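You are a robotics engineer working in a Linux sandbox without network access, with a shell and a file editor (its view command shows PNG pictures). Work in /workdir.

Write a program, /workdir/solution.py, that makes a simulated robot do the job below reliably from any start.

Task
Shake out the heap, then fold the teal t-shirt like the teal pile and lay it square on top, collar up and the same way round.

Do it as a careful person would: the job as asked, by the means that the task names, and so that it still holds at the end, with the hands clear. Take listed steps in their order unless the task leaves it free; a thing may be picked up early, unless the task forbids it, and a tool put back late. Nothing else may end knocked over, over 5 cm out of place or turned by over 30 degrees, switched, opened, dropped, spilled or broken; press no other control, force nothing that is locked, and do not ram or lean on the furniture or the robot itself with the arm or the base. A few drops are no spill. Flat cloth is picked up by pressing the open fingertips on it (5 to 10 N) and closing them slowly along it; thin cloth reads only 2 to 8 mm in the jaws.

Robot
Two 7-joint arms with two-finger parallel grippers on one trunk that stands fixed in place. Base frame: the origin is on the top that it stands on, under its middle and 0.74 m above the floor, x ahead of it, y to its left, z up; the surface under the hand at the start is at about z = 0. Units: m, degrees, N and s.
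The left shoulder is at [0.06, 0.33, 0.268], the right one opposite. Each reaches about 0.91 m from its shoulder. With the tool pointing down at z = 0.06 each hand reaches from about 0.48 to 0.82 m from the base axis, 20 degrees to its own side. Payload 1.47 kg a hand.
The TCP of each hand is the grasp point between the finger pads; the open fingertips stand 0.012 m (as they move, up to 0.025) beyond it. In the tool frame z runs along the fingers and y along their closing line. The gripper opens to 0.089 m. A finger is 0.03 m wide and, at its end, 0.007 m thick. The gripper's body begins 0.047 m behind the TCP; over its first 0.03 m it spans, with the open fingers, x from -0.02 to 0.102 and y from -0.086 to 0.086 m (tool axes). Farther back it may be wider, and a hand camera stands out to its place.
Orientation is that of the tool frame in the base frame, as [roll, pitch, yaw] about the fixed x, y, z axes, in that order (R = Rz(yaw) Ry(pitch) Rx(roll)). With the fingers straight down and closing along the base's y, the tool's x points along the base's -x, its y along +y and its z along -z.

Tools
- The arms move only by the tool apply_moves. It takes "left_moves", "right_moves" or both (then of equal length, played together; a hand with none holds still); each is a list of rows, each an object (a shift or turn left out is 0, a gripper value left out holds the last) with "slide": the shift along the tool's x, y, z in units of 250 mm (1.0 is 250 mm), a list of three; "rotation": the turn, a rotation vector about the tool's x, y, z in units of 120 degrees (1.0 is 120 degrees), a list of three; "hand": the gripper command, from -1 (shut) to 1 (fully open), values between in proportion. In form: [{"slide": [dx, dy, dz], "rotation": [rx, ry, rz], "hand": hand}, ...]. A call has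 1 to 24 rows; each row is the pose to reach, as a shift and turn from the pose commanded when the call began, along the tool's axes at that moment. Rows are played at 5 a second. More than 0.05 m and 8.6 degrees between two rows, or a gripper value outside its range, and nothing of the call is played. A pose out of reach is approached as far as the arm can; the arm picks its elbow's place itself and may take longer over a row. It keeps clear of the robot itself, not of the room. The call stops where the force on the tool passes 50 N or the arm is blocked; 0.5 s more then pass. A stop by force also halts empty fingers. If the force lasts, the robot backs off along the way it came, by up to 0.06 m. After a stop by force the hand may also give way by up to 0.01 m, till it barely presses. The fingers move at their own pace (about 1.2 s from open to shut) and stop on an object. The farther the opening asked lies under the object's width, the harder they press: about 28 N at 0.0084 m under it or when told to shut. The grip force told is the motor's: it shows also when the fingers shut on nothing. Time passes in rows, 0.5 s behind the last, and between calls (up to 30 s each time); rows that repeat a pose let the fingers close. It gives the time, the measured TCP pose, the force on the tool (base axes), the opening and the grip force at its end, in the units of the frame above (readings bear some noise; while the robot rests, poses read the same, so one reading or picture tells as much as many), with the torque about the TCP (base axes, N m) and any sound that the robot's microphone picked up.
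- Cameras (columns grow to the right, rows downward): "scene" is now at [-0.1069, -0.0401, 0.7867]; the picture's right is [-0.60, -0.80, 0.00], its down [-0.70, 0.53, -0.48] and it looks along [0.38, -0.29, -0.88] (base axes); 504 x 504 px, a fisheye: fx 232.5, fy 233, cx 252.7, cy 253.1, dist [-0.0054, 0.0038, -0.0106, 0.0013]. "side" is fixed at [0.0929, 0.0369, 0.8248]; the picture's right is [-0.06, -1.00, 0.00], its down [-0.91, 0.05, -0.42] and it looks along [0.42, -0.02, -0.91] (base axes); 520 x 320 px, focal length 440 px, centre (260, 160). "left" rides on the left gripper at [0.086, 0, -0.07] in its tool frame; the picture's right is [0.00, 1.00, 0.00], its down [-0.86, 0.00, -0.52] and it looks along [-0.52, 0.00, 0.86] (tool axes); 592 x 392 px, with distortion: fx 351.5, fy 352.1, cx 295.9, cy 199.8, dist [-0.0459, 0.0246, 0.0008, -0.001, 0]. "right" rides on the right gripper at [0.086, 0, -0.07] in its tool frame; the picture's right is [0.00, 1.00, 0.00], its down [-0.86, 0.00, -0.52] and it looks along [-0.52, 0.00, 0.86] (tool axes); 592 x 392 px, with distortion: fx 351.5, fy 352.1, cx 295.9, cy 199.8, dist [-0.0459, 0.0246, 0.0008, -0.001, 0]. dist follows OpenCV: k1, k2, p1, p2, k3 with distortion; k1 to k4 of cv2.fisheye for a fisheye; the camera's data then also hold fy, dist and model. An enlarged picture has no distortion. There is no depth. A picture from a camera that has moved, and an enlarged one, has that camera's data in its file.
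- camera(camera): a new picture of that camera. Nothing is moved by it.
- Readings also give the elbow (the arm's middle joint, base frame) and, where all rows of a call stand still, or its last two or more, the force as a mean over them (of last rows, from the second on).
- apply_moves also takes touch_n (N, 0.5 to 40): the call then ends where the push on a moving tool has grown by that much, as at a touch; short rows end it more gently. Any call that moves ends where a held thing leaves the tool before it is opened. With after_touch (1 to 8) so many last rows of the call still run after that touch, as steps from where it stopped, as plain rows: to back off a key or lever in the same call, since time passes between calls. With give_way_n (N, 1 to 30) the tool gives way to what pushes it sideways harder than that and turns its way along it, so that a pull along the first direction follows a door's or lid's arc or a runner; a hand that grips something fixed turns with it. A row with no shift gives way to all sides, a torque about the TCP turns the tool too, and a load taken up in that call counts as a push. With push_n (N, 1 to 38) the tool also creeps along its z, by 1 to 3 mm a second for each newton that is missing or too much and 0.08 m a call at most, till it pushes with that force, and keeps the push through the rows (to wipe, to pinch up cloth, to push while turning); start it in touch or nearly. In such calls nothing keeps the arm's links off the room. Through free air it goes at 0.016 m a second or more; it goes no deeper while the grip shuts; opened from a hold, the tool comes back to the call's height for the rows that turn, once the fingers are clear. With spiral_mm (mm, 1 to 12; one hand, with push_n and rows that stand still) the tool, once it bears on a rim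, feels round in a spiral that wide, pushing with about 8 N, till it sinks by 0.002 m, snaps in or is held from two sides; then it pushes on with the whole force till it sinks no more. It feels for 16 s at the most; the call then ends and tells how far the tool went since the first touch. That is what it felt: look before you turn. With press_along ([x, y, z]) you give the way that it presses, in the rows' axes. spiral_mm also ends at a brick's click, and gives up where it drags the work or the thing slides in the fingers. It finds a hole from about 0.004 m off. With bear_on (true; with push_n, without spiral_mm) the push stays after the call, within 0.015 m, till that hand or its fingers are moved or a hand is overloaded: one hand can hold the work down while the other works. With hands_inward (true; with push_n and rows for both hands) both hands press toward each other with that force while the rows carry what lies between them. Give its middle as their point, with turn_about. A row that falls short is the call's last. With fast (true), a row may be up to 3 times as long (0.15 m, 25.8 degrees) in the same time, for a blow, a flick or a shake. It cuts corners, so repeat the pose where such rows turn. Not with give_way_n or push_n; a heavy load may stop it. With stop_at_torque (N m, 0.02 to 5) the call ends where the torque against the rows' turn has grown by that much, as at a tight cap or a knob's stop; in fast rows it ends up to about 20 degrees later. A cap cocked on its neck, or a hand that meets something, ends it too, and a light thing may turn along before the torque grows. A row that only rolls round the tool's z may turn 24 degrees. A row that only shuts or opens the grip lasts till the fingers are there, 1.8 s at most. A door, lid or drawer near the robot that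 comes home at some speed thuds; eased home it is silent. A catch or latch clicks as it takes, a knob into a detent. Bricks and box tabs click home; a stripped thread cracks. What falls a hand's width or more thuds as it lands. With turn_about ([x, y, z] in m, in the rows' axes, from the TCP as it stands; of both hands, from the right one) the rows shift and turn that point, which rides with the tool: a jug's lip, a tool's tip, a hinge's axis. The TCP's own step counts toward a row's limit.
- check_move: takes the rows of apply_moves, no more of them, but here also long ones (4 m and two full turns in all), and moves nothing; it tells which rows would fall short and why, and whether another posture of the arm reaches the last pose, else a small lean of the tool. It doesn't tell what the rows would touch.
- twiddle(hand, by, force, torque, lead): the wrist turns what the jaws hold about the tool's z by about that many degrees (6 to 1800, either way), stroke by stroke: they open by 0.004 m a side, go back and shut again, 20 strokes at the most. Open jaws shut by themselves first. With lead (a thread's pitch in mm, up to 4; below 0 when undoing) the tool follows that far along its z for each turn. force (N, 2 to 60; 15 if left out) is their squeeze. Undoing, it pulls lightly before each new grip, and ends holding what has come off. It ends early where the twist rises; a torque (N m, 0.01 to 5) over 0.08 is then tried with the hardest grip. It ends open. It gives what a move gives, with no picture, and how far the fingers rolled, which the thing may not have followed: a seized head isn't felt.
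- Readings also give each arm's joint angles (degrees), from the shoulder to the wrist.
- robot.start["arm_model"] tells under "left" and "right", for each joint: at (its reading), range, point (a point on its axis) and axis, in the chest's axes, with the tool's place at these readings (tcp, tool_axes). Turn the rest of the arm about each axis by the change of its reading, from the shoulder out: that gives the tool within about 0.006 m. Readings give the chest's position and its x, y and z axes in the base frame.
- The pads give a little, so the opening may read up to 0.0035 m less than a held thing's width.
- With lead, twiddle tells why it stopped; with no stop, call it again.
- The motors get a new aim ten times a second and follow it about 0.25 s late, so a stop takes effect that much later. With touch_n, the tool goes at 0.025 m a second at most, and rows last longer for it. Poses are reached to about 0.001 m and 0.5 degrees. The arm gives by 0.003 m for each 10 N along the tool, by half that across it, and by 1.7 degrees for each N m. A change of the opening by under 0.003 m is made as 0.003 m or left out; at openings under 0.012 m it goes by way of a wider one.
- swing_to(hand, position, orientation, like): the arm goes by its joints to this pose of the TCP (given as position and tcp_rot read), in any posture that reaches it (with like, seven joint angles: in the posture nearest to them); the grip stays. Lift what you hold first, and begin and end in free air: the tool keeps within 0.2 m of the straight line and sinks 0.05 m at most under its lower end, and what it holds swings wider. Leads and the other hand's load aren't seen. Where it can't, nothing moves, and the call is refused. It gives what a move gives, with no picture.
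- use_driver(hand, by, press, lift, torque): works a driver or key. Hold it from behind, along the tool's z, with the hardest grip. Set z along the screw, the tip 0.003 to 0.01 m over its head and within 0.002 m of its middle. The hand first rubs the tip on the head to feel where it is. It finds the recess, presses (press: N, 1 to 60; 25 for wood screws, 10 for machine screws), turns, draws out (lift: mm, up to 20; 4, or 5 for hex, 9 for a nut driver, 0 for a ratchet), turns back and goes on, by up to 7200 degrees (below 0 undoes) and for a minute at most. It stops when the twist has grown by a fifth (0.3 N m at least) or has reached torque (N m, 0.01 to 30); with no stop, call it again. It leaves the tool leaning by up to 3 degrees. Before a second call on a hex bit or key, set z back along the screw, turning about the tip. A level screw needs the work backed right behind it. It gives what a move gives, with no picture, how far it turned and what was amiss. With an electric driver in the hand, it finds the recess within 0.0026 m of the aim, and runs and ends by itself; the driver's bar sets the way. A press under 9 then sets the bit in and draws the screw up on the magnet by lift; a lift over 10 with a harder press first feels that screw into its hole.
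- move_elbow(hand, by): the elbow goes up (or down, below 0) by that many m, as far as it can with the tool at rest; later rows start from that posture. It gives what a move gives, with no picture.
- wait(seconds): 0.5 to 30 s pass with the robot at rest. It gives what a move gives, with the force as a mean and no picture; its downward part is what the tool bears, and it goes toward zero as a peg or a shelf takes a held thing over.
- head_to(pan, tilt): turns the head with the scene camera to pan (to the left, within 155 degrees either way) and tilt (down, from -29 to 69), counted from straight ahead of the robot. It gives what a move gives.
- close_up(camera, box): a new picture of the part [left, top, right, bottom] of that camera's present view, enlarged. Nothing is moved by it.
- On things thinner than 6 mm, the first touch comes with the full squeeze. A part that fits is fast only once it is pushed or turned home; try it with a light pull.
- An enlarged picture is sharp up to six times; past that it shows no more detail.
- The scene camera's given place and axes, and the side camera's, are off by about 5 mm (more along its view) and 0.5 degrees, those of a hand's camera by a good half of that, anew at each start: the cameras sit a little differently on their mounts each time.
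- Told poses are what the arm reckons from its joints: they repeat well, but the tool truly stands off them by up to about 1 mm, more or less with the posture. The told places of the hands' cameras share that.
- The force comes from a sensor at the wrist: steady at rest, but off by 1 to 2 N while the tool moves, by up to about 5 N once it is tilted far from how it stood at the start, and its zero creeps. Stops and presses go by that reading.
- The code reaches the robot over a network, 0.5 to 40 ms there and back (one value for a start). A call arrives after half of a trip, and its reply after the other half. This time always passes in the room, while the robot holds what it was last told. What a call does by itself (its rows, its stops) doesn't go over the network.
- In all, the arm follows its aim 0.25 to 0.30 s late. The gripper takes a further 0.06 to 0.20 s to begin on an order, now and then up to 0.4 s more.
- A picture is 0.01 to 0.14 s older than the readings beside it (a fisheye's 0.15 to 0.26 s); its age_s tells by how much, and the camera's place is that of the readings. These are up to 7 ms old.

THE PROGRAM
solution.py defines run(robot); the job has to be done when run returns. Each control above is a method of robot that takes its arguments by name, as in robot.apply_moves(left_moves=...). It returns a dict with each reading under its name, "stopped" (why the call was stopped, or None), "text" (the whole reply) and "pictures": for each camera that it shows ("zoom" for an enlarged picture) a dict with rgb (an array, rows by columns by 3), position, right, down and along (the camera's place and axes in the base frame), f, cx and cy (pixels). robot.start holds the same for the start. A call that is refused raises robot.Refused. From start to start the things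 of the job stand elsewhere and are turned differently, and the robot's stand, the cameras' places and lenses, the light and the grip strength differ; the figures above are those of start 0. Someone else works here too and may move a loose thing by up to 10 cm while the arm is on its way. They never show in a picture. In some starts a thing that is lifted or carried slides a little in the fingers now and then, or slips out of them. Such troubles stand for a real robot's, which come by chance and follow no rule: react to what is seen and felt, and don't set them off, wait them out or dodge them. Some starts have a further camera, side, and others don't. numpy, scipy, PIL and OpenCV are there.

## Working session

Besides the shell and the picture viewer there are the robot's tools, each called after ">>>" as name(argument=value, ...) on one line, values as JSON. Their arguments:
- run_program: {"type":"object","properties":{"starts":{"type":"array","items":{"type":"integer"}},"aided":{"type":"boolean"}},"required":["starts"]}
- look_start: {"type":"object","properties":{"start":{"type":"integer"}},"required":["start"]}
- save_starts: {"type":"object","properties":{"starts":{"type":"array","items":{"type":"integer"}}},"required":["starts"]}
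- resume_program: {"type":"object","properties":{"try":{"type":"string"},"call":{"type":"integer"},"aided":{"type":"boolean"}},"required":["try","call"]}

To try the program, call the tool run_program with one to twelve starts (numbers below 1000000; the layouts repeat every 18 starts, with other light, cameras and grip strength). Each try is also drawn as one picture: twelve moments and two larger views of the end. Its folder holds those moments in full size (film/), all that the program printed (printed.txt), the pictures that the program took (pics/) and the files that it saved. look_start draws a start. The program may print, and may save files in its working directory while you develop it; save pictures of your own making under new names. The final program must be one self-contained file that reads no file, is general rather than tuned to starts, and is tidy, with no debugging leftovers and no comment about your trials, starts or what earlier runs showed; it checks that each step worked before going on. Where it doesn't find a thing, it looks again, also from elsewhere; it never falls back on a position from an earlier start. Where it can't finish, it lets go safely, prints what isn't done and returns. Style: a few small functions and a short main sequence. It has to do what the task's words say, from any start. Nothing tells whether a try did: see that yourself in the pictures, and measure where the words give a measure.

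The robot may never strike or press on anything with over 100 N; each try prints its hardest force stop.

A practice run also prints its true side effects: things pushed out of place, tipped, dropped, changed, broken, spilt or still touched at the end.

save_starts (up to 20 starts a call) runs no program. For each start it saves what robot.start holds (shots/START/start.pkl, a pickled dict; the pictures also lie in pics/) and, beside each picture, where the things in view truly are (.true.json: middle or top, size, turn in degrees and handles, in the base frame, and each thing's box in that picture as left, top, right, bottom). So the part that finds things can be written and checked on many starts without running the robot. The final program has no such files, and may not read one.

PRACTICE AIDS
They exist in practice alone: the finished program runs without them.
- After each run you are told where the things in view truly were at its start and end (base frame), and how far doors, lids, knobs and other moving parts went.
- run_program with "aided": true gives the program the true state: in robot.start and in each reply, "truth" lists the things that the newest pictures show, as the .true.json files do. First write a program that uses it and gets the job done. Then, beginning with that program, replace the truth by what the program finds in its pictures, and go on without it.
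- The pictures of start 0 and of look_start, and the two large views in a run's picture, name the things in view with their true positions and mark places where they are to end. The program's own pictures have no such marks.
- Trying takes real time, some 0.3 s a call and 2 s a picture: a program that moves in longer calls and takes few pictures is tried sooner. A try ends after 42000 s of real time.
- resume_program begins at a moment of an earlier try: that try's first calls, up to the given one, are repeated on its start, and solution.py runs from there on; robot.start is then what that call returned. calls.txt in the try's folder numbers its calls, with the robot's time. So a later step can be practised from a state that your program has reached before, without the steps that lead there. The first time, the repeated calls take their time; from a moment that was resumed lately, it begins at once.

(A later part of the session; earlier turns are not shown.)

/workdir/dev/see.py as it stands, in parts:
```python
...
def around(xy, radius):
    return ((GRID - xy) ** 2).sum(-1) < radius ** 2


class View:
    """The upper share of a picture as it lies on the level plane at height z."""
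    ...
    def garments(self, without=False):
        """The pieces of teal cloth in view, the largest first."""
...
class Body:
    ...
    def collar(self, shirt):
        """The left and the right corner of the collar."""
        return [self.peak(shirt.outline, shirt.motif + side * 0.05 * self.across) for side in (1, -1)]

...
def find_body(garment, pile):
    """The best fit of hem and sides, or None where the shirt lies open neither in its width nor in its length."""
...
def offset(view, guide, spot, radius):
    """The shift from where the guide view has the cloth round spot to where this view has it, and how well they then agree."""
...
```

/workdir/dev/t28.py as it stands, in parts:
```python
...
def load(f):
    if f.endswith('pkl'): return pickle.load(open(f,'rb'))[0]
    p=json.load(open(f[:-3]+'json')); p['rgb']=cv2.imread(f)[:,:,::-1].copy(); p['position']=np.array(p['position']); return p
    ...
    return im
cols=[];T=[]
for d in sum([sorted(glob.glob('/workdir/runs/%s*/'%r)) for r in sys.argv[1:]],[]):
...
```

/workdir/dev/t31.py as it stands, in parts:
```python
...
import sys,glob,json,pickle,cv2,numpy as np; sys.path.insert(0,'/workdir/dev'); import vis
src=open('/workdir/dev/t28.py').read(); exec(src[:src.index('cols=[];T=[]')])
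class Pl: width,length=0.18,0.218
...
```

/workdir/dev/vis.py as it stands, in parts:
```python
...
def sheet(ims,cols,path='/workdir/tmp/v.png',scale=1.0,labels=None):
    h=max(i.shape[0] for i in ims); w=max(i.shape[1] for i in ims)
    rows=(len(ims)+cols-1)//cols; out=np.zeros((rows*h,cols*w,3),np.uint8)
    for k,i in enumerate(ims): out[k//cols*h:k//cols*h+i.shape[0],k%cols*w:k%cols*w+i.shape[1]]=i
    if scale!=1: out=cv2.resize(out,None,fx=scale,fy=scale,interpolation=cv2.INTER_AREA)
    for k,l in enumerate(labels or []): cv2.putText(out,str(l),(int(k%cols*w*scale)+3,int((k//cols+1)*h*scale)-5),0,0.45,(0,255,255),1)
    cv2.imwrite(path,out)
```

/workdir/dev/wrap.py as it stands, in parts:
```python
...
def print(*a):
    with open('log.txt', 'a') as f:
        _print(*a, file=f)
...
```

>>> run_program(starts=[90008,52025,90001,90013,400014,400017,400002,400003,400007,400011,400013,400000])

```text
start 90008: the program ran to its end; ended at 184 s after 103 calls; force stops 0; side effects: none; picture: runs/030_start90008/film.png
truly, at the start (base frame, m): teal t-shirt middle [0.441, -0.067, 0.032], its own corners (two of the hem, then the upper outer ends) [[0.445, -0.146, 0.001], [0.436, -0.074, 0.001], [0.539, -0.018, 0.001], [0.364, -0.122, 0.001]], the middle of its top edge [0.463, 0.017, 0.005], 21% lying open; folded teal t-shirt middle [0.302, 0.167, 0.031], turned -69.0 degrees; folded teal t-shirt middle [0.3, 0.171, 0.01], turned -71.0 degrees; laundry tray middle [0.603, 0.247, 0.03], turned -93.0 degrees; storm peg middle [0.36, 0.37, 0.008], turned -82.0 degrees; storm peg middle [0.42, 0.37, 0.008], turned -100.0 degrees; peg tin middle [0.25, 0.37, 0.02], turned -90.0 degrees
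truly, at the end (base frame, m): teal t-shirt middle [0.292, 0.168, 0.057], its own corners (two of the hem, then the upper outer ends) [[0.347, 0.272, 0.046], [0.366, 0.159, 0.056], [0.347, 0.193, 0.052], [0.306, 0.21, 0.069]], the middle of its top edge [0.393, 0.214, 0.043], 28% lying open; folded orange shorts middle [0.329, -0.624, 0.024], turned -89.0 degrees; storm peg middle [0.36, 0.37, 0.008], turned -82.0 degrees; folded orange shorts middle [0.309, -0.627, 0.008], turned -91.0 degrees; peg tin middle [0.25, 0.37, 0.02], turned -90.0 degrees; storm peg middle [0.42, 0.37, 0.008], turned -100.0 degrees; folded teal t-shirt middle [0.302, 0.167, 0.031], turned -69.0 degrees; folded teal t-shirt middle [0.3, 0.171, 0.01], turned -71.0 degrees; orange shorts middle [0.613, -0.6, 0.038], its own corners (two of the hem, then the upper outer ends) [[0.568, -0.589, 0.005], [0.577, -0.719, 0.005], [0.681, -0.718, 0.01], [0.707, -0.57, 0.006]], the middle of its top edge [0.634, -0.675, 0.005], 18% lying open; laundry tray middle [0.62, -0.62, 0.03], turned -90.0 degrees; laundry tray middle [0.603, 0.247, 0.03], turned -93.0 degrees
The shirt lies folded on the pile.

start 52025: the program ran to its end; ended at 176 s after 103 calls; force stops 0; side effects: none; picture: runs/030_start52025/film.png
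truly, at the start (base frame, m): teal t-shirt middle [0.441, -0.067, 0.032], its own corners (two of the hem, then the upper outer ends) [[0.445, -0.146, 0.001], [0.436, -0.074, 0.001], [0.539, -0.018, 0.001], [0.364, -0.122, 0.001]], the middle of its top edge [0.463, 0.017, 0.005], 21% lying open; folded teal t-shirt middle [0.288, 0.194, 0.031], turned -97.0 degrees; folded teal t-shirt middle [0.287, 0.191, 0.01], turned -100.0 degrees; storm peg middle [0.36, 0.37, 0.008], turned -82.0 degrees; storm peg middle [0.42, 0.37, 0.008], turned -100.0 degrees; laundry tray middle [0.61, 0.256, 0.03], turned -89.0 degrees; peg tin middle [0.25, 0.37, 0.02], turned -90.0 degrees
truly, at the end (base frame, m): teal t-shirt middle [0.284, 0.199, 0.056], its own corners (two of the hem, then the upper outer ends) [[0.372, 0.26, 0.046], [0.349, 0.152, 0.063], [0.333, 0.152, 0.058], [0.318, 0.178, 0.051]], the middle of its top edge [0.399, 0.186, 0.043], 28% lying open; folded orange shorts middle [0.329, -0.624, 0.024], turned -89.0 degrees; storm peg middle [0.36, 0.37, 0.008], turned -82.0 degrees; folded orange shorts middle [0.309, -0.627, 0.008], turned -91.0 degrees; peg tin middle [0.25, 0.37, 0.02], turned -90.0 degrees; storm peg middle [0.42, 0.37, 0.008], turned -100.0 degrees; folded teal t-shirt middle [0.288, 0.194, 0.031], turned -97.0 degrees; folded teal t-shirt middle [0.287, 0.191, 0.01], turned -100.0 degrees; orange shorts middle [0.613, -0.6, 0.038], its own corners (two of the hem, then the upper outer ends) [[0.568, -0.589, 0.005], [0.577, -0.719, 0.005], [0.681, -0.718, 0.01], [0.707, -0.57, 0.006]], the middle of its top edge [0.634, -0.675, 0.005], 18% lying open; laundry tray middle [0.62, -0.62, 0.03], turned -90.0 degrees; laundry tray middle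 [0.61, 0.256, 0.03], turned -89.0 degrees
The shirt lies folded on the pile.

start 90001: the program ran to its end; ended at 175 s after 102 calls; force stops 0; side effects: none; picture: runs/030_start90001/film.png
truly, at the start (base frame, m): teal t-shirt middle [0.441, 0.033, 0.032], its own corners (two of the hem, then the upper outer ends) [[0.445, -0.046, 0.001], [0.436, 0.026, 0.001], [0.539, 0.082, 0.001], [0.364, -0.022, 0.001]], the middle of its top edge [0.463, 0.117, 0.005], 21% lying open; folded teal t-shirt middle [0.32, 0.274, 0.031], turned -91.0 degrees; folded teal t-shirt middle [0.318, 0.276, 0.01], turned -93.0 degrees; laundry tray middle [0.597, 0.339, 0.03], turned -88.0 degrees; storm peg middle [0.42, 0.47, 0.008], turned -100.0 degrees; storm peg middle [0.36, 0.47, 0.008], turned -82.0 degrees; folded orange shorts middle [0.329, -0.524, 0.024], turned -89.0 degrees; peg tin middle [0.25, 0.47, 0.02], turned -90.0 degrees
truly, at the end (base frame, m): teal t-shirt middle [0.315, 0.275, 0.057], its own corners (two of the hem, then the upper outer ends) [[0.405, 0.347, 0.048], [0.408, 0.235, 0.046], [0.38, 0.258, 0.057], [0.345, 0.27, 0.059]], the middle of its top edge [0.424, 0.279, 0.043], 27% lying open; folded orange shorts middle [0.329, -0.524, 0.024], turned -89.0 degrees; folded orange shorts middle [0.309, -0.527, 0.008], turned -91.0 degrees; storm peg middle [0.36, 0.47, 0.008], turned -82.0 degrees; peg tin middle [0.25, 0.47, 0.02], turned -90.0 degrees; folded teal t-shirt middle [0.32, 0.274, 0.031], turned -91.0 degrees; storm peg middle [0.42, 0.47, 0.008], turned -100.0 degrees; folded teal t-shirt middle [0.318, 0.276, 0.01], turned -93.0 degrees; orange shorts middle [0.613, -0.5, 0.038], its own corners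 (two of the hem, then the upper outer ends) [[0.568, -0.489, 0.005], [0.577, -0.619, 0.005], [0.681, -0.618, 0.01], [0.707, -0.47, 0.006]], the middle of its top edge [0.634, -0.575, 0.005], 18% lying open; laundry tray middle [0.597, 0.339, 0.03], turned -88.0 degrees; laundry tray middle [0.62, -0.52, 0.03], turned -90.0 degrees
The shirt lies folded on the pile.

start 90013: the program ran to its end; ended at 172 s after 101 calls; force stops 0; side effects: none; picture: runs/030_start90013/film.png
truly, at the start (base frame, m): teal t-shirt middle [0.459, -0.073, 0.032], its own corners (two of the hem, then the upper outer ends) [[0.455, 0.006, 0.001], [0.464, -0.066, 0.001], [0.361, -0.123, 0.001], [0.536, -0.018, 0.001]], the middle of its top edge [0.437, -0.157, 0.005], 20% lying open; folded teal t-shirt middle [0.302, 0.146, 0.031], turned -94.0 degrees; folded teal t-shirt middle [0.3, 0.145, 0.01], turned -96.0 degrees; laundry tray middle [0.602, 0.236, 0.03], turned -96.0 degrees; storm peg middle [0.36, 0.37, 0.008], turned -82.0 degrees; storm peg middle [0.42, 0.37, 0.008], turned -100.0 degrees; peg tin middle [0.25, 0.37, 0.02], turned -90.0 degrees
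truly, at the end (base frame, m): teal t-shirt middle [0.291, 0.149, 0.055], its own corners (two of the hem, then the upper outer ends) [[0.388, 0.204, 0.046], [0.379, 0.065, 0.047], [0.331, 0.111, 0.058], [0.336, 0.13, 0.051]], the middle of its top edge [0.405, 0.153, 0.043], 28% lying open; folded orange shorts middle [0.329, -0.624, 0.024], turned -89.0 degrees; storm peg middle [0.36, 0.37, 0.008], turned -82.0 degrees; folded orange shorts middle [0.309, -0.627, 0.008], turned -91.0 degrees; peg tin middle [0.25, 0.37, 0.02], turned -90.0 degrees; storm peg middle [0.42, 0.37, 0.008], turned -100.0 degrees; folded teal t-shirt middle [0.302, 0.146, 0.031], turned -94.0 degrees; orange shorts middle [0.613, -0.6, 0.038], its own corners (two of the hem, then the upper outer ends) [[0.568, -0.589, 0.005], [0.577, -0.719, 0.005], [0.681, -0.718, 0.01], [0.707, -0.57, 0.006]], the middle of its top edge [0.634, -0.675, 0.005], 18% lying open; folded teal t-shirt middle [0.3, 0.145, 0.01], turned -96.0 degrees; laundry tray middle [0.62, -0.62, 0.03], turned -90.0 degrees; laundry tray middle [0.602, 0.236, 0.03], turned -96.0 degrees
The shirt lies folded on the pile.

start 400014: the program ran to its end; ended at 168 s after 102 calls; force stops 0; side effects: none; picture: runs/030_start400014/film.png
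truly, at the start (base frame, m): teal t-shirt middle [0.441, -0.067, 0.032], its own corners (two of the hem, then the upper outer ends) [[0.445, -0.146, 0.001], [0.436, -0.074, 0.001], [0.539, -0.018, 0.001], [0.364, -0.122, 0.001]], the middle of its top edge [0.463, 0.017, 0.005], 21% lying open; folded teal t-shirt middle [0.304, 0.184, 0.031], turned -110.0 degrees; folded teal t-shirt middle [0.303, 0.19, 0.01], turned -113.0 degrees; laundry tray middle [0.619, 0.245, 0.03], turned -90.0 degrees; storm peg middle [0.36, 0.37, 0.008], turned -82.0 degrees; storm peg middle [0.42, 0.37, 0.008], turned -100.0 degrees
truly, at the end (base frame, m): teal t-shirt middle [0.294, 0.185, 0.055], its own corners (two of the hem, then the upper outer ends) [[0.394, 0.2, 0.053], [0.366, 0.098, 0.05], [0.331, 0.135, 0.049], [0.349, 0.182, 0.047]], the middle of its top edge [0.397, 0.145, 0.043], 28% lying open; folded orange shorts middle [0.329, -0.624, 0.024], turned -89.0 degrees; storm peg middle [0.36, 0.37, 0.008], turned -82.0 degrees; folded orange shorts middle [0.309, -0.627, 0.008], turned -91.0 degrees; peg tin middle [0.25, 0.37, 0.02], turned -90.0 degrees; storm peg middle [0.42, 0.37, 0.008], turned -100.0 degrees; folded teal t-shirt middle [0.304, 0.184, 0.031], turned -110.0 degrees; folded teal t-shirt middle [0.303, 0.19, 0.01], turned -113.0 degrees; orange shorts middle [0.613, -0.6, 0.038], its own corners (two of the hem, then the upper outer ends) [[0.568, -0.589, 0.005], [0.577, -0.719, 0.005], [0.681, -0.718, 0.01], [0.707, -0.57, 0.006]], the middle of its top edge [0.634, -0.675, 0.005], 18% lying open; laundry tray middle [0.62, -0.62, 0.03], turned -90.0 degrees; laundry tray middle [0.619, 0.245, 0.03], turned -90.0 degrees
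The shirt lies folded on the pile.

start 400017: the program ran to its end; ended at 177 s after 101 calls; force stops 0; side effects: none; picture: runs/030_start400017/film.png
truly, at the start (base frame, m): teal t-shirt middle [0.459, -0.073, 0.032], its own corners (two of the hem, then the upper outer ends) [[0.455, 0.006, 0.001], [0.464, -0.066, 0.001], [0.361, -0.123, 0.001], [0.536, -0.018, 0.001]], the middle of its top edge [0.437, -0.157, 0.005], 20% lying open; folded teal t-shirt middle [0.306, 0.182, 0.031], turned -103.0 degrees; folded teal t-shirt middle [0.304, 0.184, 0.01], turned -105.0 degrees; laundry tray middle [0.61, 0.212, 0.03], turned -91.0 degrees; storm peg middle [0.36, 0.37, 0.008], turned -82.0 degrees; storm peg middle [0.42, 0.37, 0.008], turned -100.0 degrees; folded orange shorts middle [0.329, -0.624, 0.024], turned -89.0 degrees; folded orange shorts middle [0.309, -0.627, 0.008], turned -91.0 degrees; peg tin middle [0.25, 0.37, 0.02], turned -90.0 degrees
truly, at the end (base frame, m): teal t-shirt middle [0.303, 0.182, 0.057], its own corners (two of the hem, then the upper outer ends) [[0.4, 0.207, 0.046], [0.368, 0.117, 0.046], [0.348, 0.141, 0.047], [0.344, 0.174, 0.05]], the middle of its top edge [0.414, 0.165, 0.043], 28% lying open; folded orange shorts middle [0.329, -0.624, 0.024], turned -89.0 degrees; storm peg middle [0.36, 0.37, 0.008], turned -82.0 degrees; folded orange shorts middle [0.309, -0.627, 0.008], turned -91.0 degrees; peg tin middle [0.25, 0.37, 0.02], turned -90.0 degrees; storm peg middle [0.42, 0.37, 0.008], turned -100.0 degrees; folded teal t-shirt middle [0.306, 0.182, 0.031], turned -103.0 degrees; folded teal t-shirt middle [0.304, 0.184, 0.01], turned -105.0 degrees; orange shorts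 middle [0.613, -0.6, 0.038], its own corners (two of the hem, then the upper outer ends) [[0.568, -0.589, 0.005], [0.577, -0.719, 0.005], [0.681, -0.718, 0.01], [0.707, -0.57, 0.006]], the middle of its top edge [0.634, -0.675, 0.005], 18% lying open; laundry tray middle [0.62, -0.62, 0.03], turned -90.0 degrees
The shirt lies folded on the pile.

start 400002: the program ran to its end; ended at 176 s after 102 calls; force stops 0; side effects: none; picture: runs/030_start400002/film.png
truly, at the start (base frame, m): teal t-shirt middle [0.391, -0.017, 0.032], its own corners (two of the hem, then the upper outer ends) [[0.395, -0.096, 0.001], [0.386, -0.024, 0.001], [0.489, 0.032, 0.001], [0.314, -0.072, 0.001]], the middle of its top edge [0.413, 0.067, 0.005], 21% lying open; folded teal t-shirt middle [0.293, 0.237, 0.031], turned -76.0 degrees; folded teal t-shirt middle [0.292, 0.246, 0.01], turned -78.0 degrees
truly, at the end (base frame, m): teal t-shirt middle [0.283, 0.231, 0.055], its own corners (two of the hem, then the upper outer ends) [[0.371, 0.292, 0.051], [0.383, 0.206, 0.05], [0.336, 0.232, 0.058], [0.32, 0.227, 0.048]], the middle of its top edge [0.39, 0.266, 0.059], 27% lying open; folded orange shorts middle [0.279, -0.574, 0.024], turned -89.0 degrees; storm peg middle [0.31, 0.42, 0.008], turned -82.0 degrees; storm peg middle [0.37, 0.42, 0.008], turned -100.0 degrees; folded orange shorts middle [0.259, -0.577, 0.008], turned -91.0 degrees; peg tin middle [0.2, 0.42, 0.02], turned -90.0 degrees; folded teal t-shirt middle [0.293, 0.237, 0.031], turned -76.0 degrees; folded teal t-shirt middle [0.292, 0.246, 0.01], turned -78.0 degrees; orange shorts middle [0.563, -0.55, 0.038], its own corners (two of the hem, then the upper outer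 ends) [[0.518, -0.539, 0.005], [0.527, -0.669, 0.005], [0.631, -0.668, 0.01], [0.657, -0.52, 0.006]], the middle of its top edge [0.584, -0.625, 0.005], 18% lying open; laundry tray middle [0.57, -0.57, 0.03], turned -90.0 degrees; laundry tray middle [0.57, 0.31, 0.03], turned -90.0 degrees
The shirt lies folded on the pile.

start 400003: the program ran to its end; ended at 369 s after 214 calls; force stops 0; side effects: none; picture: runs/030_start400003/film.png
truly, at the start (base frame, m): teal t-shirt middle [0.441, 0.033, 0.032], its own corners (two of the hem, then the upper outer ends) [[0.445, -0.046, 0.001], [0.436, 0.026, 0.001], [0.539, 0.082, 0.001], [0.364, -0.022, 0.001]], the middle of its top edge [0.463, 0.117, 0.005], 21% lying open; folded teal t-shirt middle [0.284, 0.28, 0.031], turned -94.0 degrees; folded teal t-shirt middle [0.283, 0.279, 0.01], turned -97.0 degrees; laundry tray middle [0.6, 0.337, 0.03], turned -88.0 degrees; storm peg middle [0.42, 0.47, 0.008], turned -100.0 degrees; storm peg middle [0.36, 0.47, 0.008], turned -82.0 degrees; peg tin middle [0.25, 0.47, 0.02], turned -90.0 degrees
truly, at the end (base frame, m): teal t-shirt middle [0.275, 0.28, 0.056], its own corners (two of the hem, then the upper outer ends) [[0.362, 0.314, 0.052], [0.352, 0.194, 0.045], [0.329, 0.269, 0.047], [0.319, 0.275, 0.075]], the middle of its top edge [0.387, 0.282, 0.043], 29% lying open; folded orange shorts middle [0.329, -0.524, 0.024], turned -89.0 degrees; folded orange shorts middle [0.309, -0.527, 0.008], turned -91.0 degrees; storm peg middle [0.36, 0.47, 0.008], turned -82.0 degrees; peg tin middle [0.25, 0.47, 0.02], turned -90.0 degrees; folded teal t-shirt middle [0.284, 0.28, 0.031], turned -94.0 degrees; storm peg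 middle [0.42, 0.47, 0.008], turned -100.0 degrees; folded teal t-shirt middle [0.283, 0.279, 0.01], turned -97.0 degrees; orange shorts middle [0.613, -0.5, 0.038], its own corners (two of the hem, then the upper outer ends) [[0.568, -0.489, 0.005], [0.577, -0.619, 0.005], [0.681, -0.618, 0.01], [0.707, -0.47, 0.006]], the middle of its top edge [0.634, -0.575, 0.005], 18% lying open; laundry tray middle [0.6, 0.337, 0.03], turned -88.0 degrees; laundry tray middle [0.62, -0.52, 0.03], turned -90.0 degrees
Trying again: the shirt has been moved
Trying again: the shirt has been moved
Trying again: the shirt has been moved
Trying again: the shirt has been moved
The shirt lies folded on the pile.

start 400007: the program ran to its end; ended at 163 s after 101 calls; force stops 0; side effects: none; picture: runs/030_start400007/film.png
truly, at the start (base frame, m): teal t-shirt middle [0.459, -0.073, 0.032], its own corners (two of the hem, then the upper outer ends) [[0.455, 0.006, 0.001], [0.464, -0.066, 0.001], [0.361, -0.123, 0.001], [0.536, -0.018, 0.001]], the middle of its top edge [0.437, -0.157, 0.005], 20% lying open; folded teal t-shirt middle [0.324, 0.196, 0.031], turned -103.0 degrees; folded teal t-shirt middle [0.323, 0.197, 0.01], turned -106.0 degrees; laundry tray middle [0.607, 0.254, 0.03], turned -89.0 degrees; storm peg middle [0.36, 0.37, 0.008], turned -82.0 degrees; storm peg middle [0.42, 0.37, 0.008], turned -100.0 degrees
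truly, at the end (base frame, m): teal t-shirt middle [0.317, 0.201, 0.055], its own corners (two of the hem, then the upper outer ends) [[0.419, 0.224, 0.049], [0.391, 0.139, 0.047], [0.366, 0.157, 0.055], [0.377, 0.197, 0.049]], the middle of its top edge [0.426, 0.187, 0.043], 28% lying open; folded orange shorts middle [0.329, -0.624, 0.024], turned -89.0 degrees; storm peg middle [0.36, 0.37, 0.008], turned -82.0 degrees; folded orange shorts middle [0.309, -0.627, 0.008], turned -91.0 degrees; peg tin middle [0.25, 0.37, 0.02], turned -90.0 degrees; storm peg middle [0.42, 0.37, 0.008], turned -100.0 degrees; folded teal t-shirt middle [0.324, 0.196, 0.031], turned -103.0 degrees; folded teal t-shirt middle [0.323, 0.197, 0.01], turned -106.0 degrees; orange shorts middle [0.613, -0.6, 0.038], its own corners (two of the hem, then the upper outer ends) [[0.568, -0.589, 0.005], [0.577, -0.719, 0.005], [0.681, -0.718, 0.01], [0.707, -0.57, 0.006]], the middle of its top edge [0.634, -0.675, 0.005], 18% lying open; laundry tray middle [0.62, -0.62, 0.03], turned -90.0 degrees; laundry tray middle [0.607, 0.254, 0.03], turned -89.0 degrees
The shirt lies folded on the pile.

start 400011: the program ran to its end; ended at 177 s after 102 calls; force stops 0; side effects: none; picture: runs/030_start400011/film.png
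truly, at the start (base frame, m): teal t-shirt middle [0.441, -0.067, 0.032], its own corners (two of the hem, then the upper outer ends) [[0.445, -0.146, 0.001], [0.436, -0.074, 0.001], [0.539, -0.018, 0.001], [0.364, -0.122, 0.001]], the middle of its top edge [0.463, 0.017, 0.005], 21% lying open; folded teal t-shirt middle [0.347, 0.146, 0.031], turned -87.0 degrees; folded teal t-shirt middle [0.347, 0.151, 0.01], turned -89.0 degrees; laundry tray middle [0.611, 0.251, 0.03], turned -89.0 degrees; storm peg middle [0.36, 0.37, 0.008], turned -82.0 degrees; storm peg middle [0.42, 0.37, 0.008], turned -100.0 degrees
truly, at the end (base frame, m): teal t-shirt middle [0.337, 0.15, 0.056], its own corners (two of the hem, then the upper outer ends) [[0.42, 0.223, 0.049], [0.428, 0.067, 0.059], [0.397, 0.14, 0.057], [0.372, 0.147, 0.052]], the middle of its top edge [0.452, 0.175, 0.043], 29% lying open; folded orange shorts middle [0.329, -0.624, 0.024], turned -89.0 degrees; storm peg middle [0.36, 0.37, 0.008], turned -82.0 degrees; folded orange shorts middle [0.309, -0.627, 0.008], turned -91.0 degrees; peg tin middle [0.25, 0.37, 0.02], turned -90.0 degrees; storm peg middle [0.42, 0.37, 0.008], turned -100.0 degrees; folded teal t-shirt middle [0.347, 0.146, 0.031], turned -87.0 degrees; orange shorts middle [0.613, -0.6, 0.038], its own corners (two of the hem, then the upper outer ends) [[0.568, -0.589, 0.005], [0.577, -0.719, 0.005], [0.681, -0.718, 0.01], [0.707, -0.57, 0.006]], the middle of its top edge [0.634, -0.675, 0.005], 18% lying open; folded teal t-shirt middle [0.347, 0.151, 0.01], turned -89.0 degrees; laundry tray middle [0.62, -0.62, 0.03], turned -90.0 degrees; laundry tray middle [0.611, 0.251, 0.03], turned -89.0 degrees
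The shirt lies folded on the pile.

start 400013: the program ran to its end; ended at 176 s after 101 calls; force stops 0; side effects: none; picture: runs/030_start400013/film.png
truly, at the start (base frame, m): teal t-shirt middle [0.459, -0.073, 0.032], its own corners (two of the hem, then the upper outer ends) [[0.455, 0.006, 0.001], [0.464, -0.066, 0.001], [0.361, -0.123, 0.001], [0.536, -0.018, 0.001]], the middle of its top edge [0.437, -0.157, 0.005], 20% lying open; folded teal t-shirt middle [0.3, 0.167, 0.031], turned -104.0 degrees; folded teal t-shirt middle [0.298, 0.169, 0.01], turned -106.0 degrees; storm peg middle [0.36, 0.37, 0.008], turned -82.0 degrees; storm peg middle [0.42, 0.37, 0.008], turned -100.0 degrees; laundry tray middle [0.599, 0.244, 0.03], turned -91.0 degrees; peg tin middle [0.25, 0.37, 0.02], turned -90.0 degrees
truly, at the end (base frame, m): teal t-shirt middle [0.293, 0.173, 0.056], its own corners (two of the hem, then the upper outer ends) [[0.394, 0.22, 0.046], [0.339, 0.105, 0.054], [0.334, 0.132, 0.056], [0.323, 0.159, 0.054]], the middle of its top edge [0.404, 0.155, 0.043], 29% lying open; folded orange shorts middle [0.329, -0.624, 0.024], turned -89.0 degrees; folded orange shorts middle [0.309, -0.627, 0.008], turned -91.0 degrees; storm peg middle [0.36, 0.37, 0.008], turned -82.0 degrees; peg tin middle [0.25, 0.37, 0.02], turned -90.0 degrees; storm peg middle [0.42, 0.37, 0.008], turned -100.0 degrees; folded teal t-shirt middle [0.3, 0.167, 0.031], turned -104.0 degrees; folded teal t-shirt middle [0.298, 0.169, 0.01], turned -106.0 degrees; orange shorts middle [0.613, -0.6, 0.038], its own corners (two of the hem, then the upper outer ends) [[0.568, -0.589, 0.005], [0.577, -0.719, 0.005], [0.681, -0.718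, 0.01], [0.707, -0.57, 0.006]], the middle of its top edge [0.634, -0.675, 0.005], 18% lying open; laundry tray middle [0.62, -0.62, 0.03], turned -90.0 degrees; laundry tray middle [0.599, 0.244, 0.03], turned -91.0 degrees
The shirt lies folded on the pile.

start 400000: the program ran to its end; ended at 170 s after 103 calls; force stops 0; side effects: none; picture: runs/030_start400000/film.png
truly, at the start (base frame, m): teal t-shirt middle [0.441, -0.067, 0.032], its own corners (two of the hem, then the upper outer ends) [[0.445, -0.146, 0.001], [0.436, -0.074, 0.001], [0.539, -0.018, 0.001], [0.364, -0.122, 0.001]], the middle of its top edge [0.463, 0.017, 0.005], 21% lying open; folded teal t-shirt middle [0.325, 0.172, 0.031], turned -97.0 degrees; folded teal t-shirt middle [0.323, 0.169, 0.01], turned -100.0 degrees; storm peg middle [0.36, 0.37, 0.008], turned -82.0 degrees; storm peg middle [0.42, 0.37, 0.008], turned -100.0 degrees; laundry tray middle [0.61, 0.237, 0.03], turned -92.0 degrees; peg tin middle [0.25, 0.37, 0.02], turned -90.0 degrees
truly, at the end (base frame, m): teal t-shirt middle [0.318, 0.174, 0.057], its own corners (two of the hem, then the upper outer ends) [[0.412, 0.204, 0.046], [0.382, 0.127, 0.054], [0.361, 0.166, 0.064], [0.361, 0.155, 0.052]], the middle of its top edge [0.434, 0.171, 0.043], 27% lying open; folded orange shorts middle [0.329, -0.624, 0.024], turned -89.0 degrees; storm peg middle [0.36, 0.37, 0.008], turned -82.0 degrees; folded orange shorts middle [0.309, -0.627, 0.008], turned -91.0 degrees; peg tin middle [0.25, 0.37, 0.02], turned -90.0 degrees; storm peg middle [0.42, 0.37, 0.008], turned -100.0 degrees; folded teal t-shirt middle [0.325, 0.172, 0.031], turned -97.0 degrees; folded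 teal t-shirt middle [0.323, 0.169, 0.01], turned -100.0 degrees; orange shorts middle [0.613, -0.6, 0.038], its own corners (two of the hem, then the upper outer ends) [[0.568, -0.589, 0.005], [0.577, -0.719, 0.005], [0.681, -0.718, 0.01], [0.707, -0.57, 0.006]], the middle of its top edge [0.634, -0.675, 0.005], 18% lying open; laundry tray middle [0.62, -0.62, 0.03], turned -90.0 degrees; laundry tray middle [0.61, 0.237, 0.03], turned -92.0 degrees
The shirt lies folded on the pile.
```

```bash
cd /workdir; python dev/t20.py 030 && echo OK
```

```text
030_start400000 pile 214x177 u +120/-113 v far +99/-87 near +83/-80 box 231x185 turn +3.8 fill 0.89 print -1 +3
030_start400002 pile 213x179 u +112/-116 v far +86/-101 near +75/-93 box 228x187 turn -0.4 fill 0.87 print -7 -3
030_start400003 pile 218x178 u +120/-119 v far +102/-102 near +86/-85 box 232x202 turn +3.0 fill 0.88 print -1 +3
030_start400007 pile 214x177 u +116/-116 v far +106/-90 near +85/-85 box 229x195 turn +5.6 fill 0.86 print -3 -1
030_start400011 pile 215x177 u +120/-117 v far +104/-103 near +83/-80 box 232x205 turn +4.2 fill 0.85 print -4 +12
030_start400013 pile 216x179 u +122/-115 v far +104/-94 near +85/-87 box 232x198 turn +2.2 fill 0.88 print +0 -1
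030_start400014 pile 214x178 u +111/-115 v far +96/-102 near +84/-85 box 226x197 turn +1.5 fill 0.87 print -6 -1
030_start400017 pile 214x176 u +120/-109 v far +98/-92 near +83/-83 box 230x187 turn +2.5 fill 0.89 print +3 -1
030_start52025 pile 216x178 u +123/-117 v far +105/-85 near +84/-86 box 233x189 turn +4.5 fill 0.90 print +2 -0
030_start90001 pile 212x176 u +120/-114 v far +106/-86 near +82/-84 box 226x196 turn +5.7 fill 0.86 print +0 -6
030_start90008 pile 217x179 u +117/-118 v far +100/-102 near +83/-82 box 232x202 turn +1.4 fill 0.84 print -3 +2
030_start90013 pile 215x177 u +117/-117 v far +103/-101 near +87/-84 box 228x204 turn +3.7 fill 0.85 print -3 +9
OK
```

View /workdir/tmp/v.png

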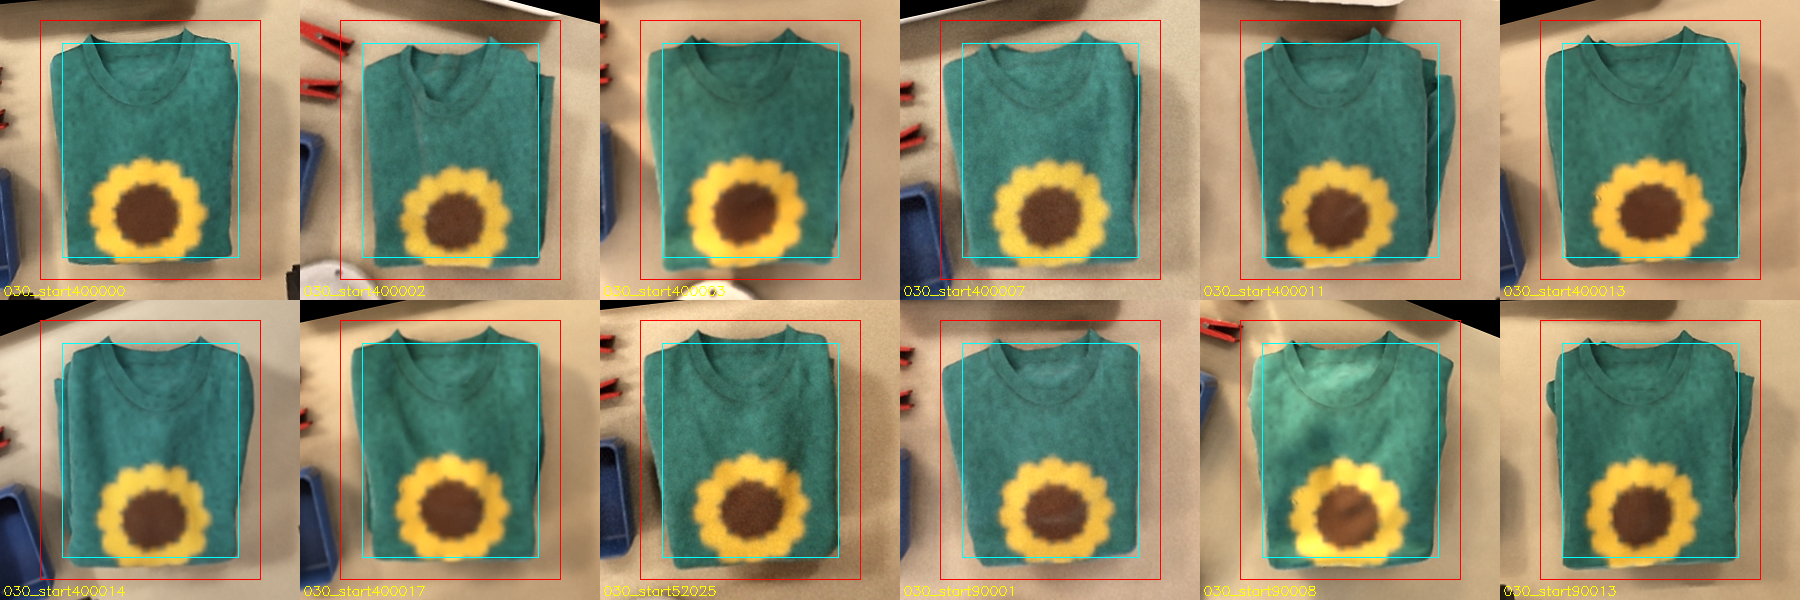

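```bash
cd /workdir && ls runs/030_start400003/pics/*.png | xargs -n1 basename | tr '\n' ' '; python - <<'EOF'
import sys,glob,json,cv2,numpy as np; sys.path.insert(0,'/workdir/dev'); import vis
fs=sorted(glob.glob('/workdir/runs/030_start400003/pics/*.png'))
fs=[f for f in fs if not f.split('/')[-1].startswith('000')][6:34]
ims=[cv2.resize(cv2.imread(f),(260,int(260*cv2.imread(f).shape[0]/cv2.imread(f).shape[1]))) for f in fs]
vis.sheet(ims,7,labels=[f.split('/')[-1][:-4] for f in fs])
EOF
```

```text
000_left.png 000_right.png 000_scene.png 000_side.png 003_left.png 004_right.png 007_zoom.png 008_zoom.png 010_left.png 012_left.png 014_zoom.png 018_left.png 023_left.png 024_right.png 035_zoom.png 042_zoom.png 047_left.png 048_right.png 061_zoom.png 066_left.png 075_zoom.png 080_left.png 088_zoom.png 093_left.png 101_zoom.png 106_left.png 114_zoom.png 118_left.png 119_right.png 129_zoom.png 135_zoom.png 140_left.png 141_right.png 154_zoom.png 159_left.png 160_right.png 169_zoom.png 175_zoom.png 180_left.png 181_right.png 193_zoom.png 198_left.png 199_right.png 207_zoom.png 212_left.png 213_right.png 222_zoom.png 226_left.png 227_right.png 239_zoom.png 250_left.png 
```

View /workdir/tmp/v.png

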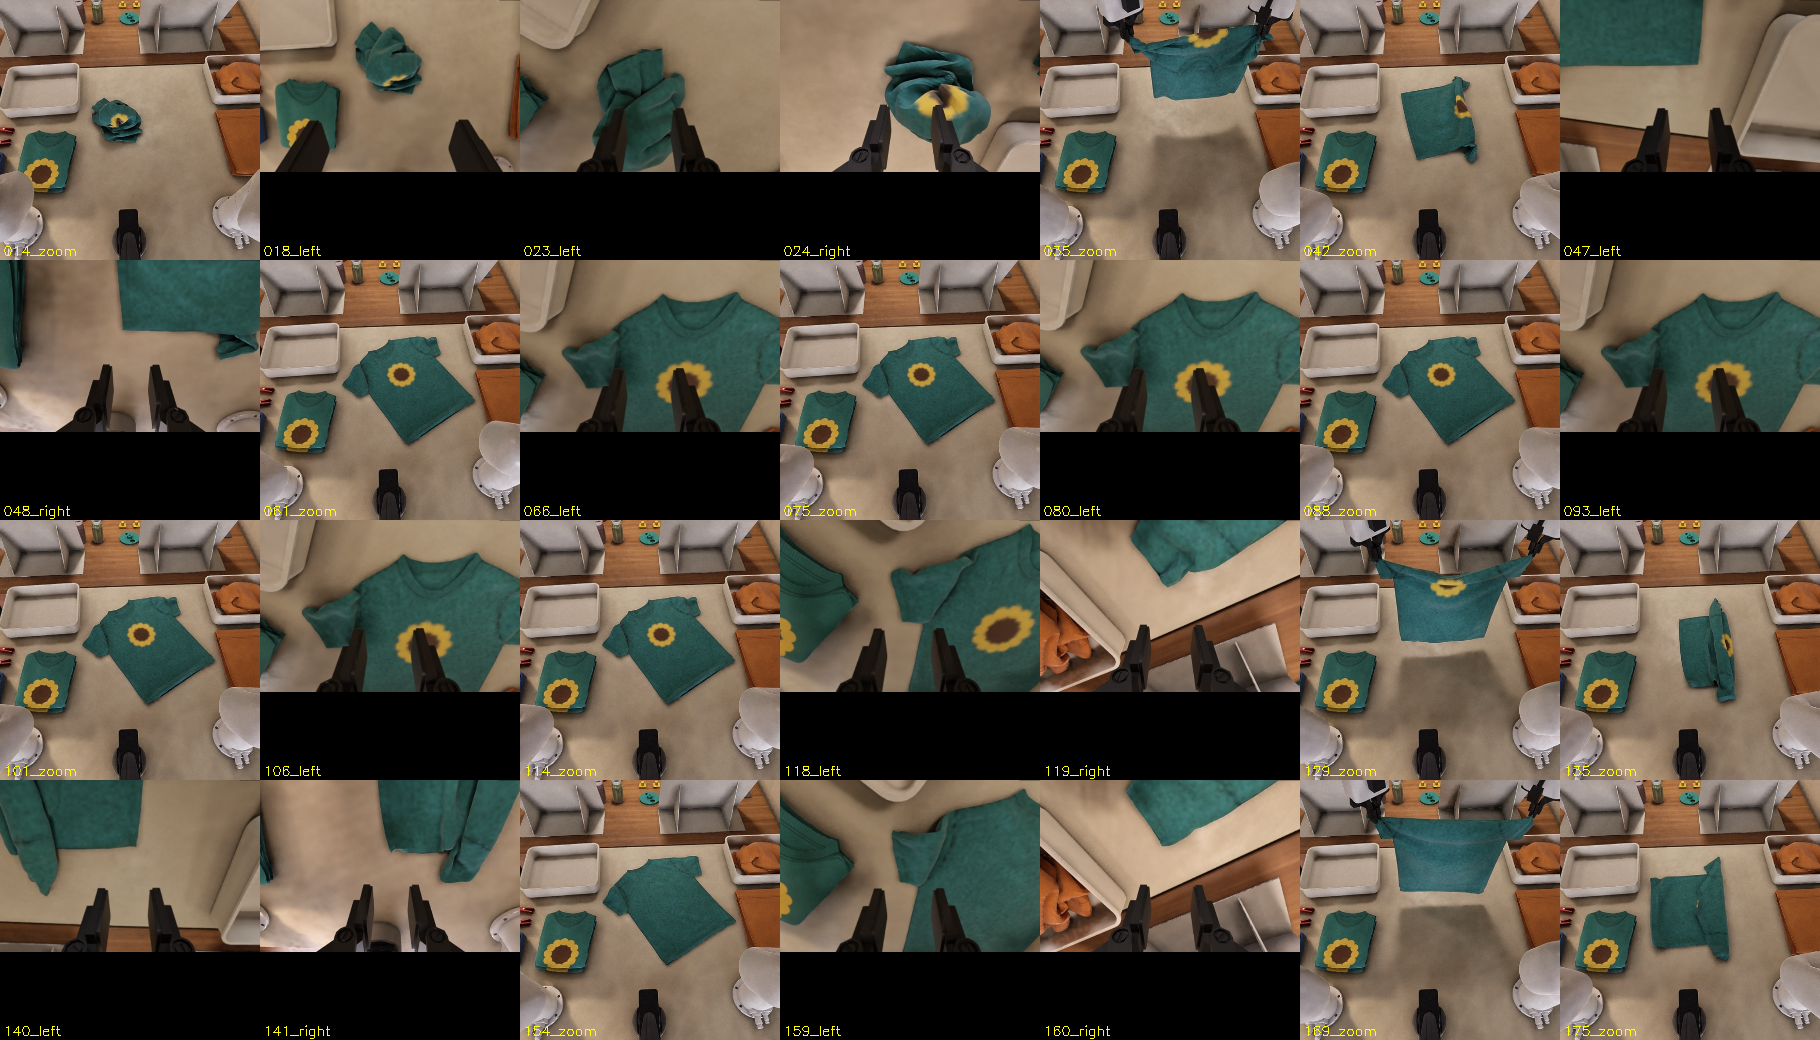

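```bash
cd /workdir && cat > dev/t32.py <<'EOF'
import sys,glob,json,pickle,cv2,numpy as np; sys.path.insert(0,'/workdir/dev'); import vis
src=open('/workdir/dev/t28.py').read(); exec(src[:src.index('cols=[];T=[]')])
d='/workdir/runs/030_start400003/pics/'
ims=[]
for hz,hl in (('061_zoom','066_left'),('193_zoom','198_left')):
    H=View(load(d+hz+'.png')); p=load(d+hl+'.png'); V=View(p,share=0.57)
    g=[g for g in H.garments() if g.area>0.1][0]
    class Pl: width,length=0.18,0.218
    b=find_body(g,Pl); near,far=b.collar(g); spot=(near+far)/2-0.039*b.along+0.082*b.across
    print(spot,offset(V,H,spot,0.13), 'teal px rgb',np.median(V.rgb[V.seen&H.teal],0),'table',np.median(V.rgb[V.seen&~H.teal],0), 'share teal',V.teal[V.seen&H.teal].mean())
    im=np.dstack([H.teal*255,(V.teal&V.seen)*255,(V.seen&around(spot,0.13))*90]).astype(np.uint8)[::-1,::-1][20:260,130:450]
    ims+=[cv2.resize(im,None,fx=1.6,fy=1.6),p['rgb'][:,:,::-1]]
vis.sheet(ims,2)
EOF
python dev/t32.py
```

```text
[0.55600997 0.05428301] (array([ 0.0192, -0.0164]), np.float64(0.9205061356896994)) teal px rgb [44.834503 80.84943  72.810196] table [143.77618 121.75077  94.91941] share teal 0.9404887020493957
[0.54571113 0.0282015 ] (array([0.   , 0.013]), np.float64(0.9712401299926616)) teal px rgb [42.777077 78.6807   70.73928 ] table [140.4053   118.589066  92.44803 ] share teal 0.9720430107526882
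```

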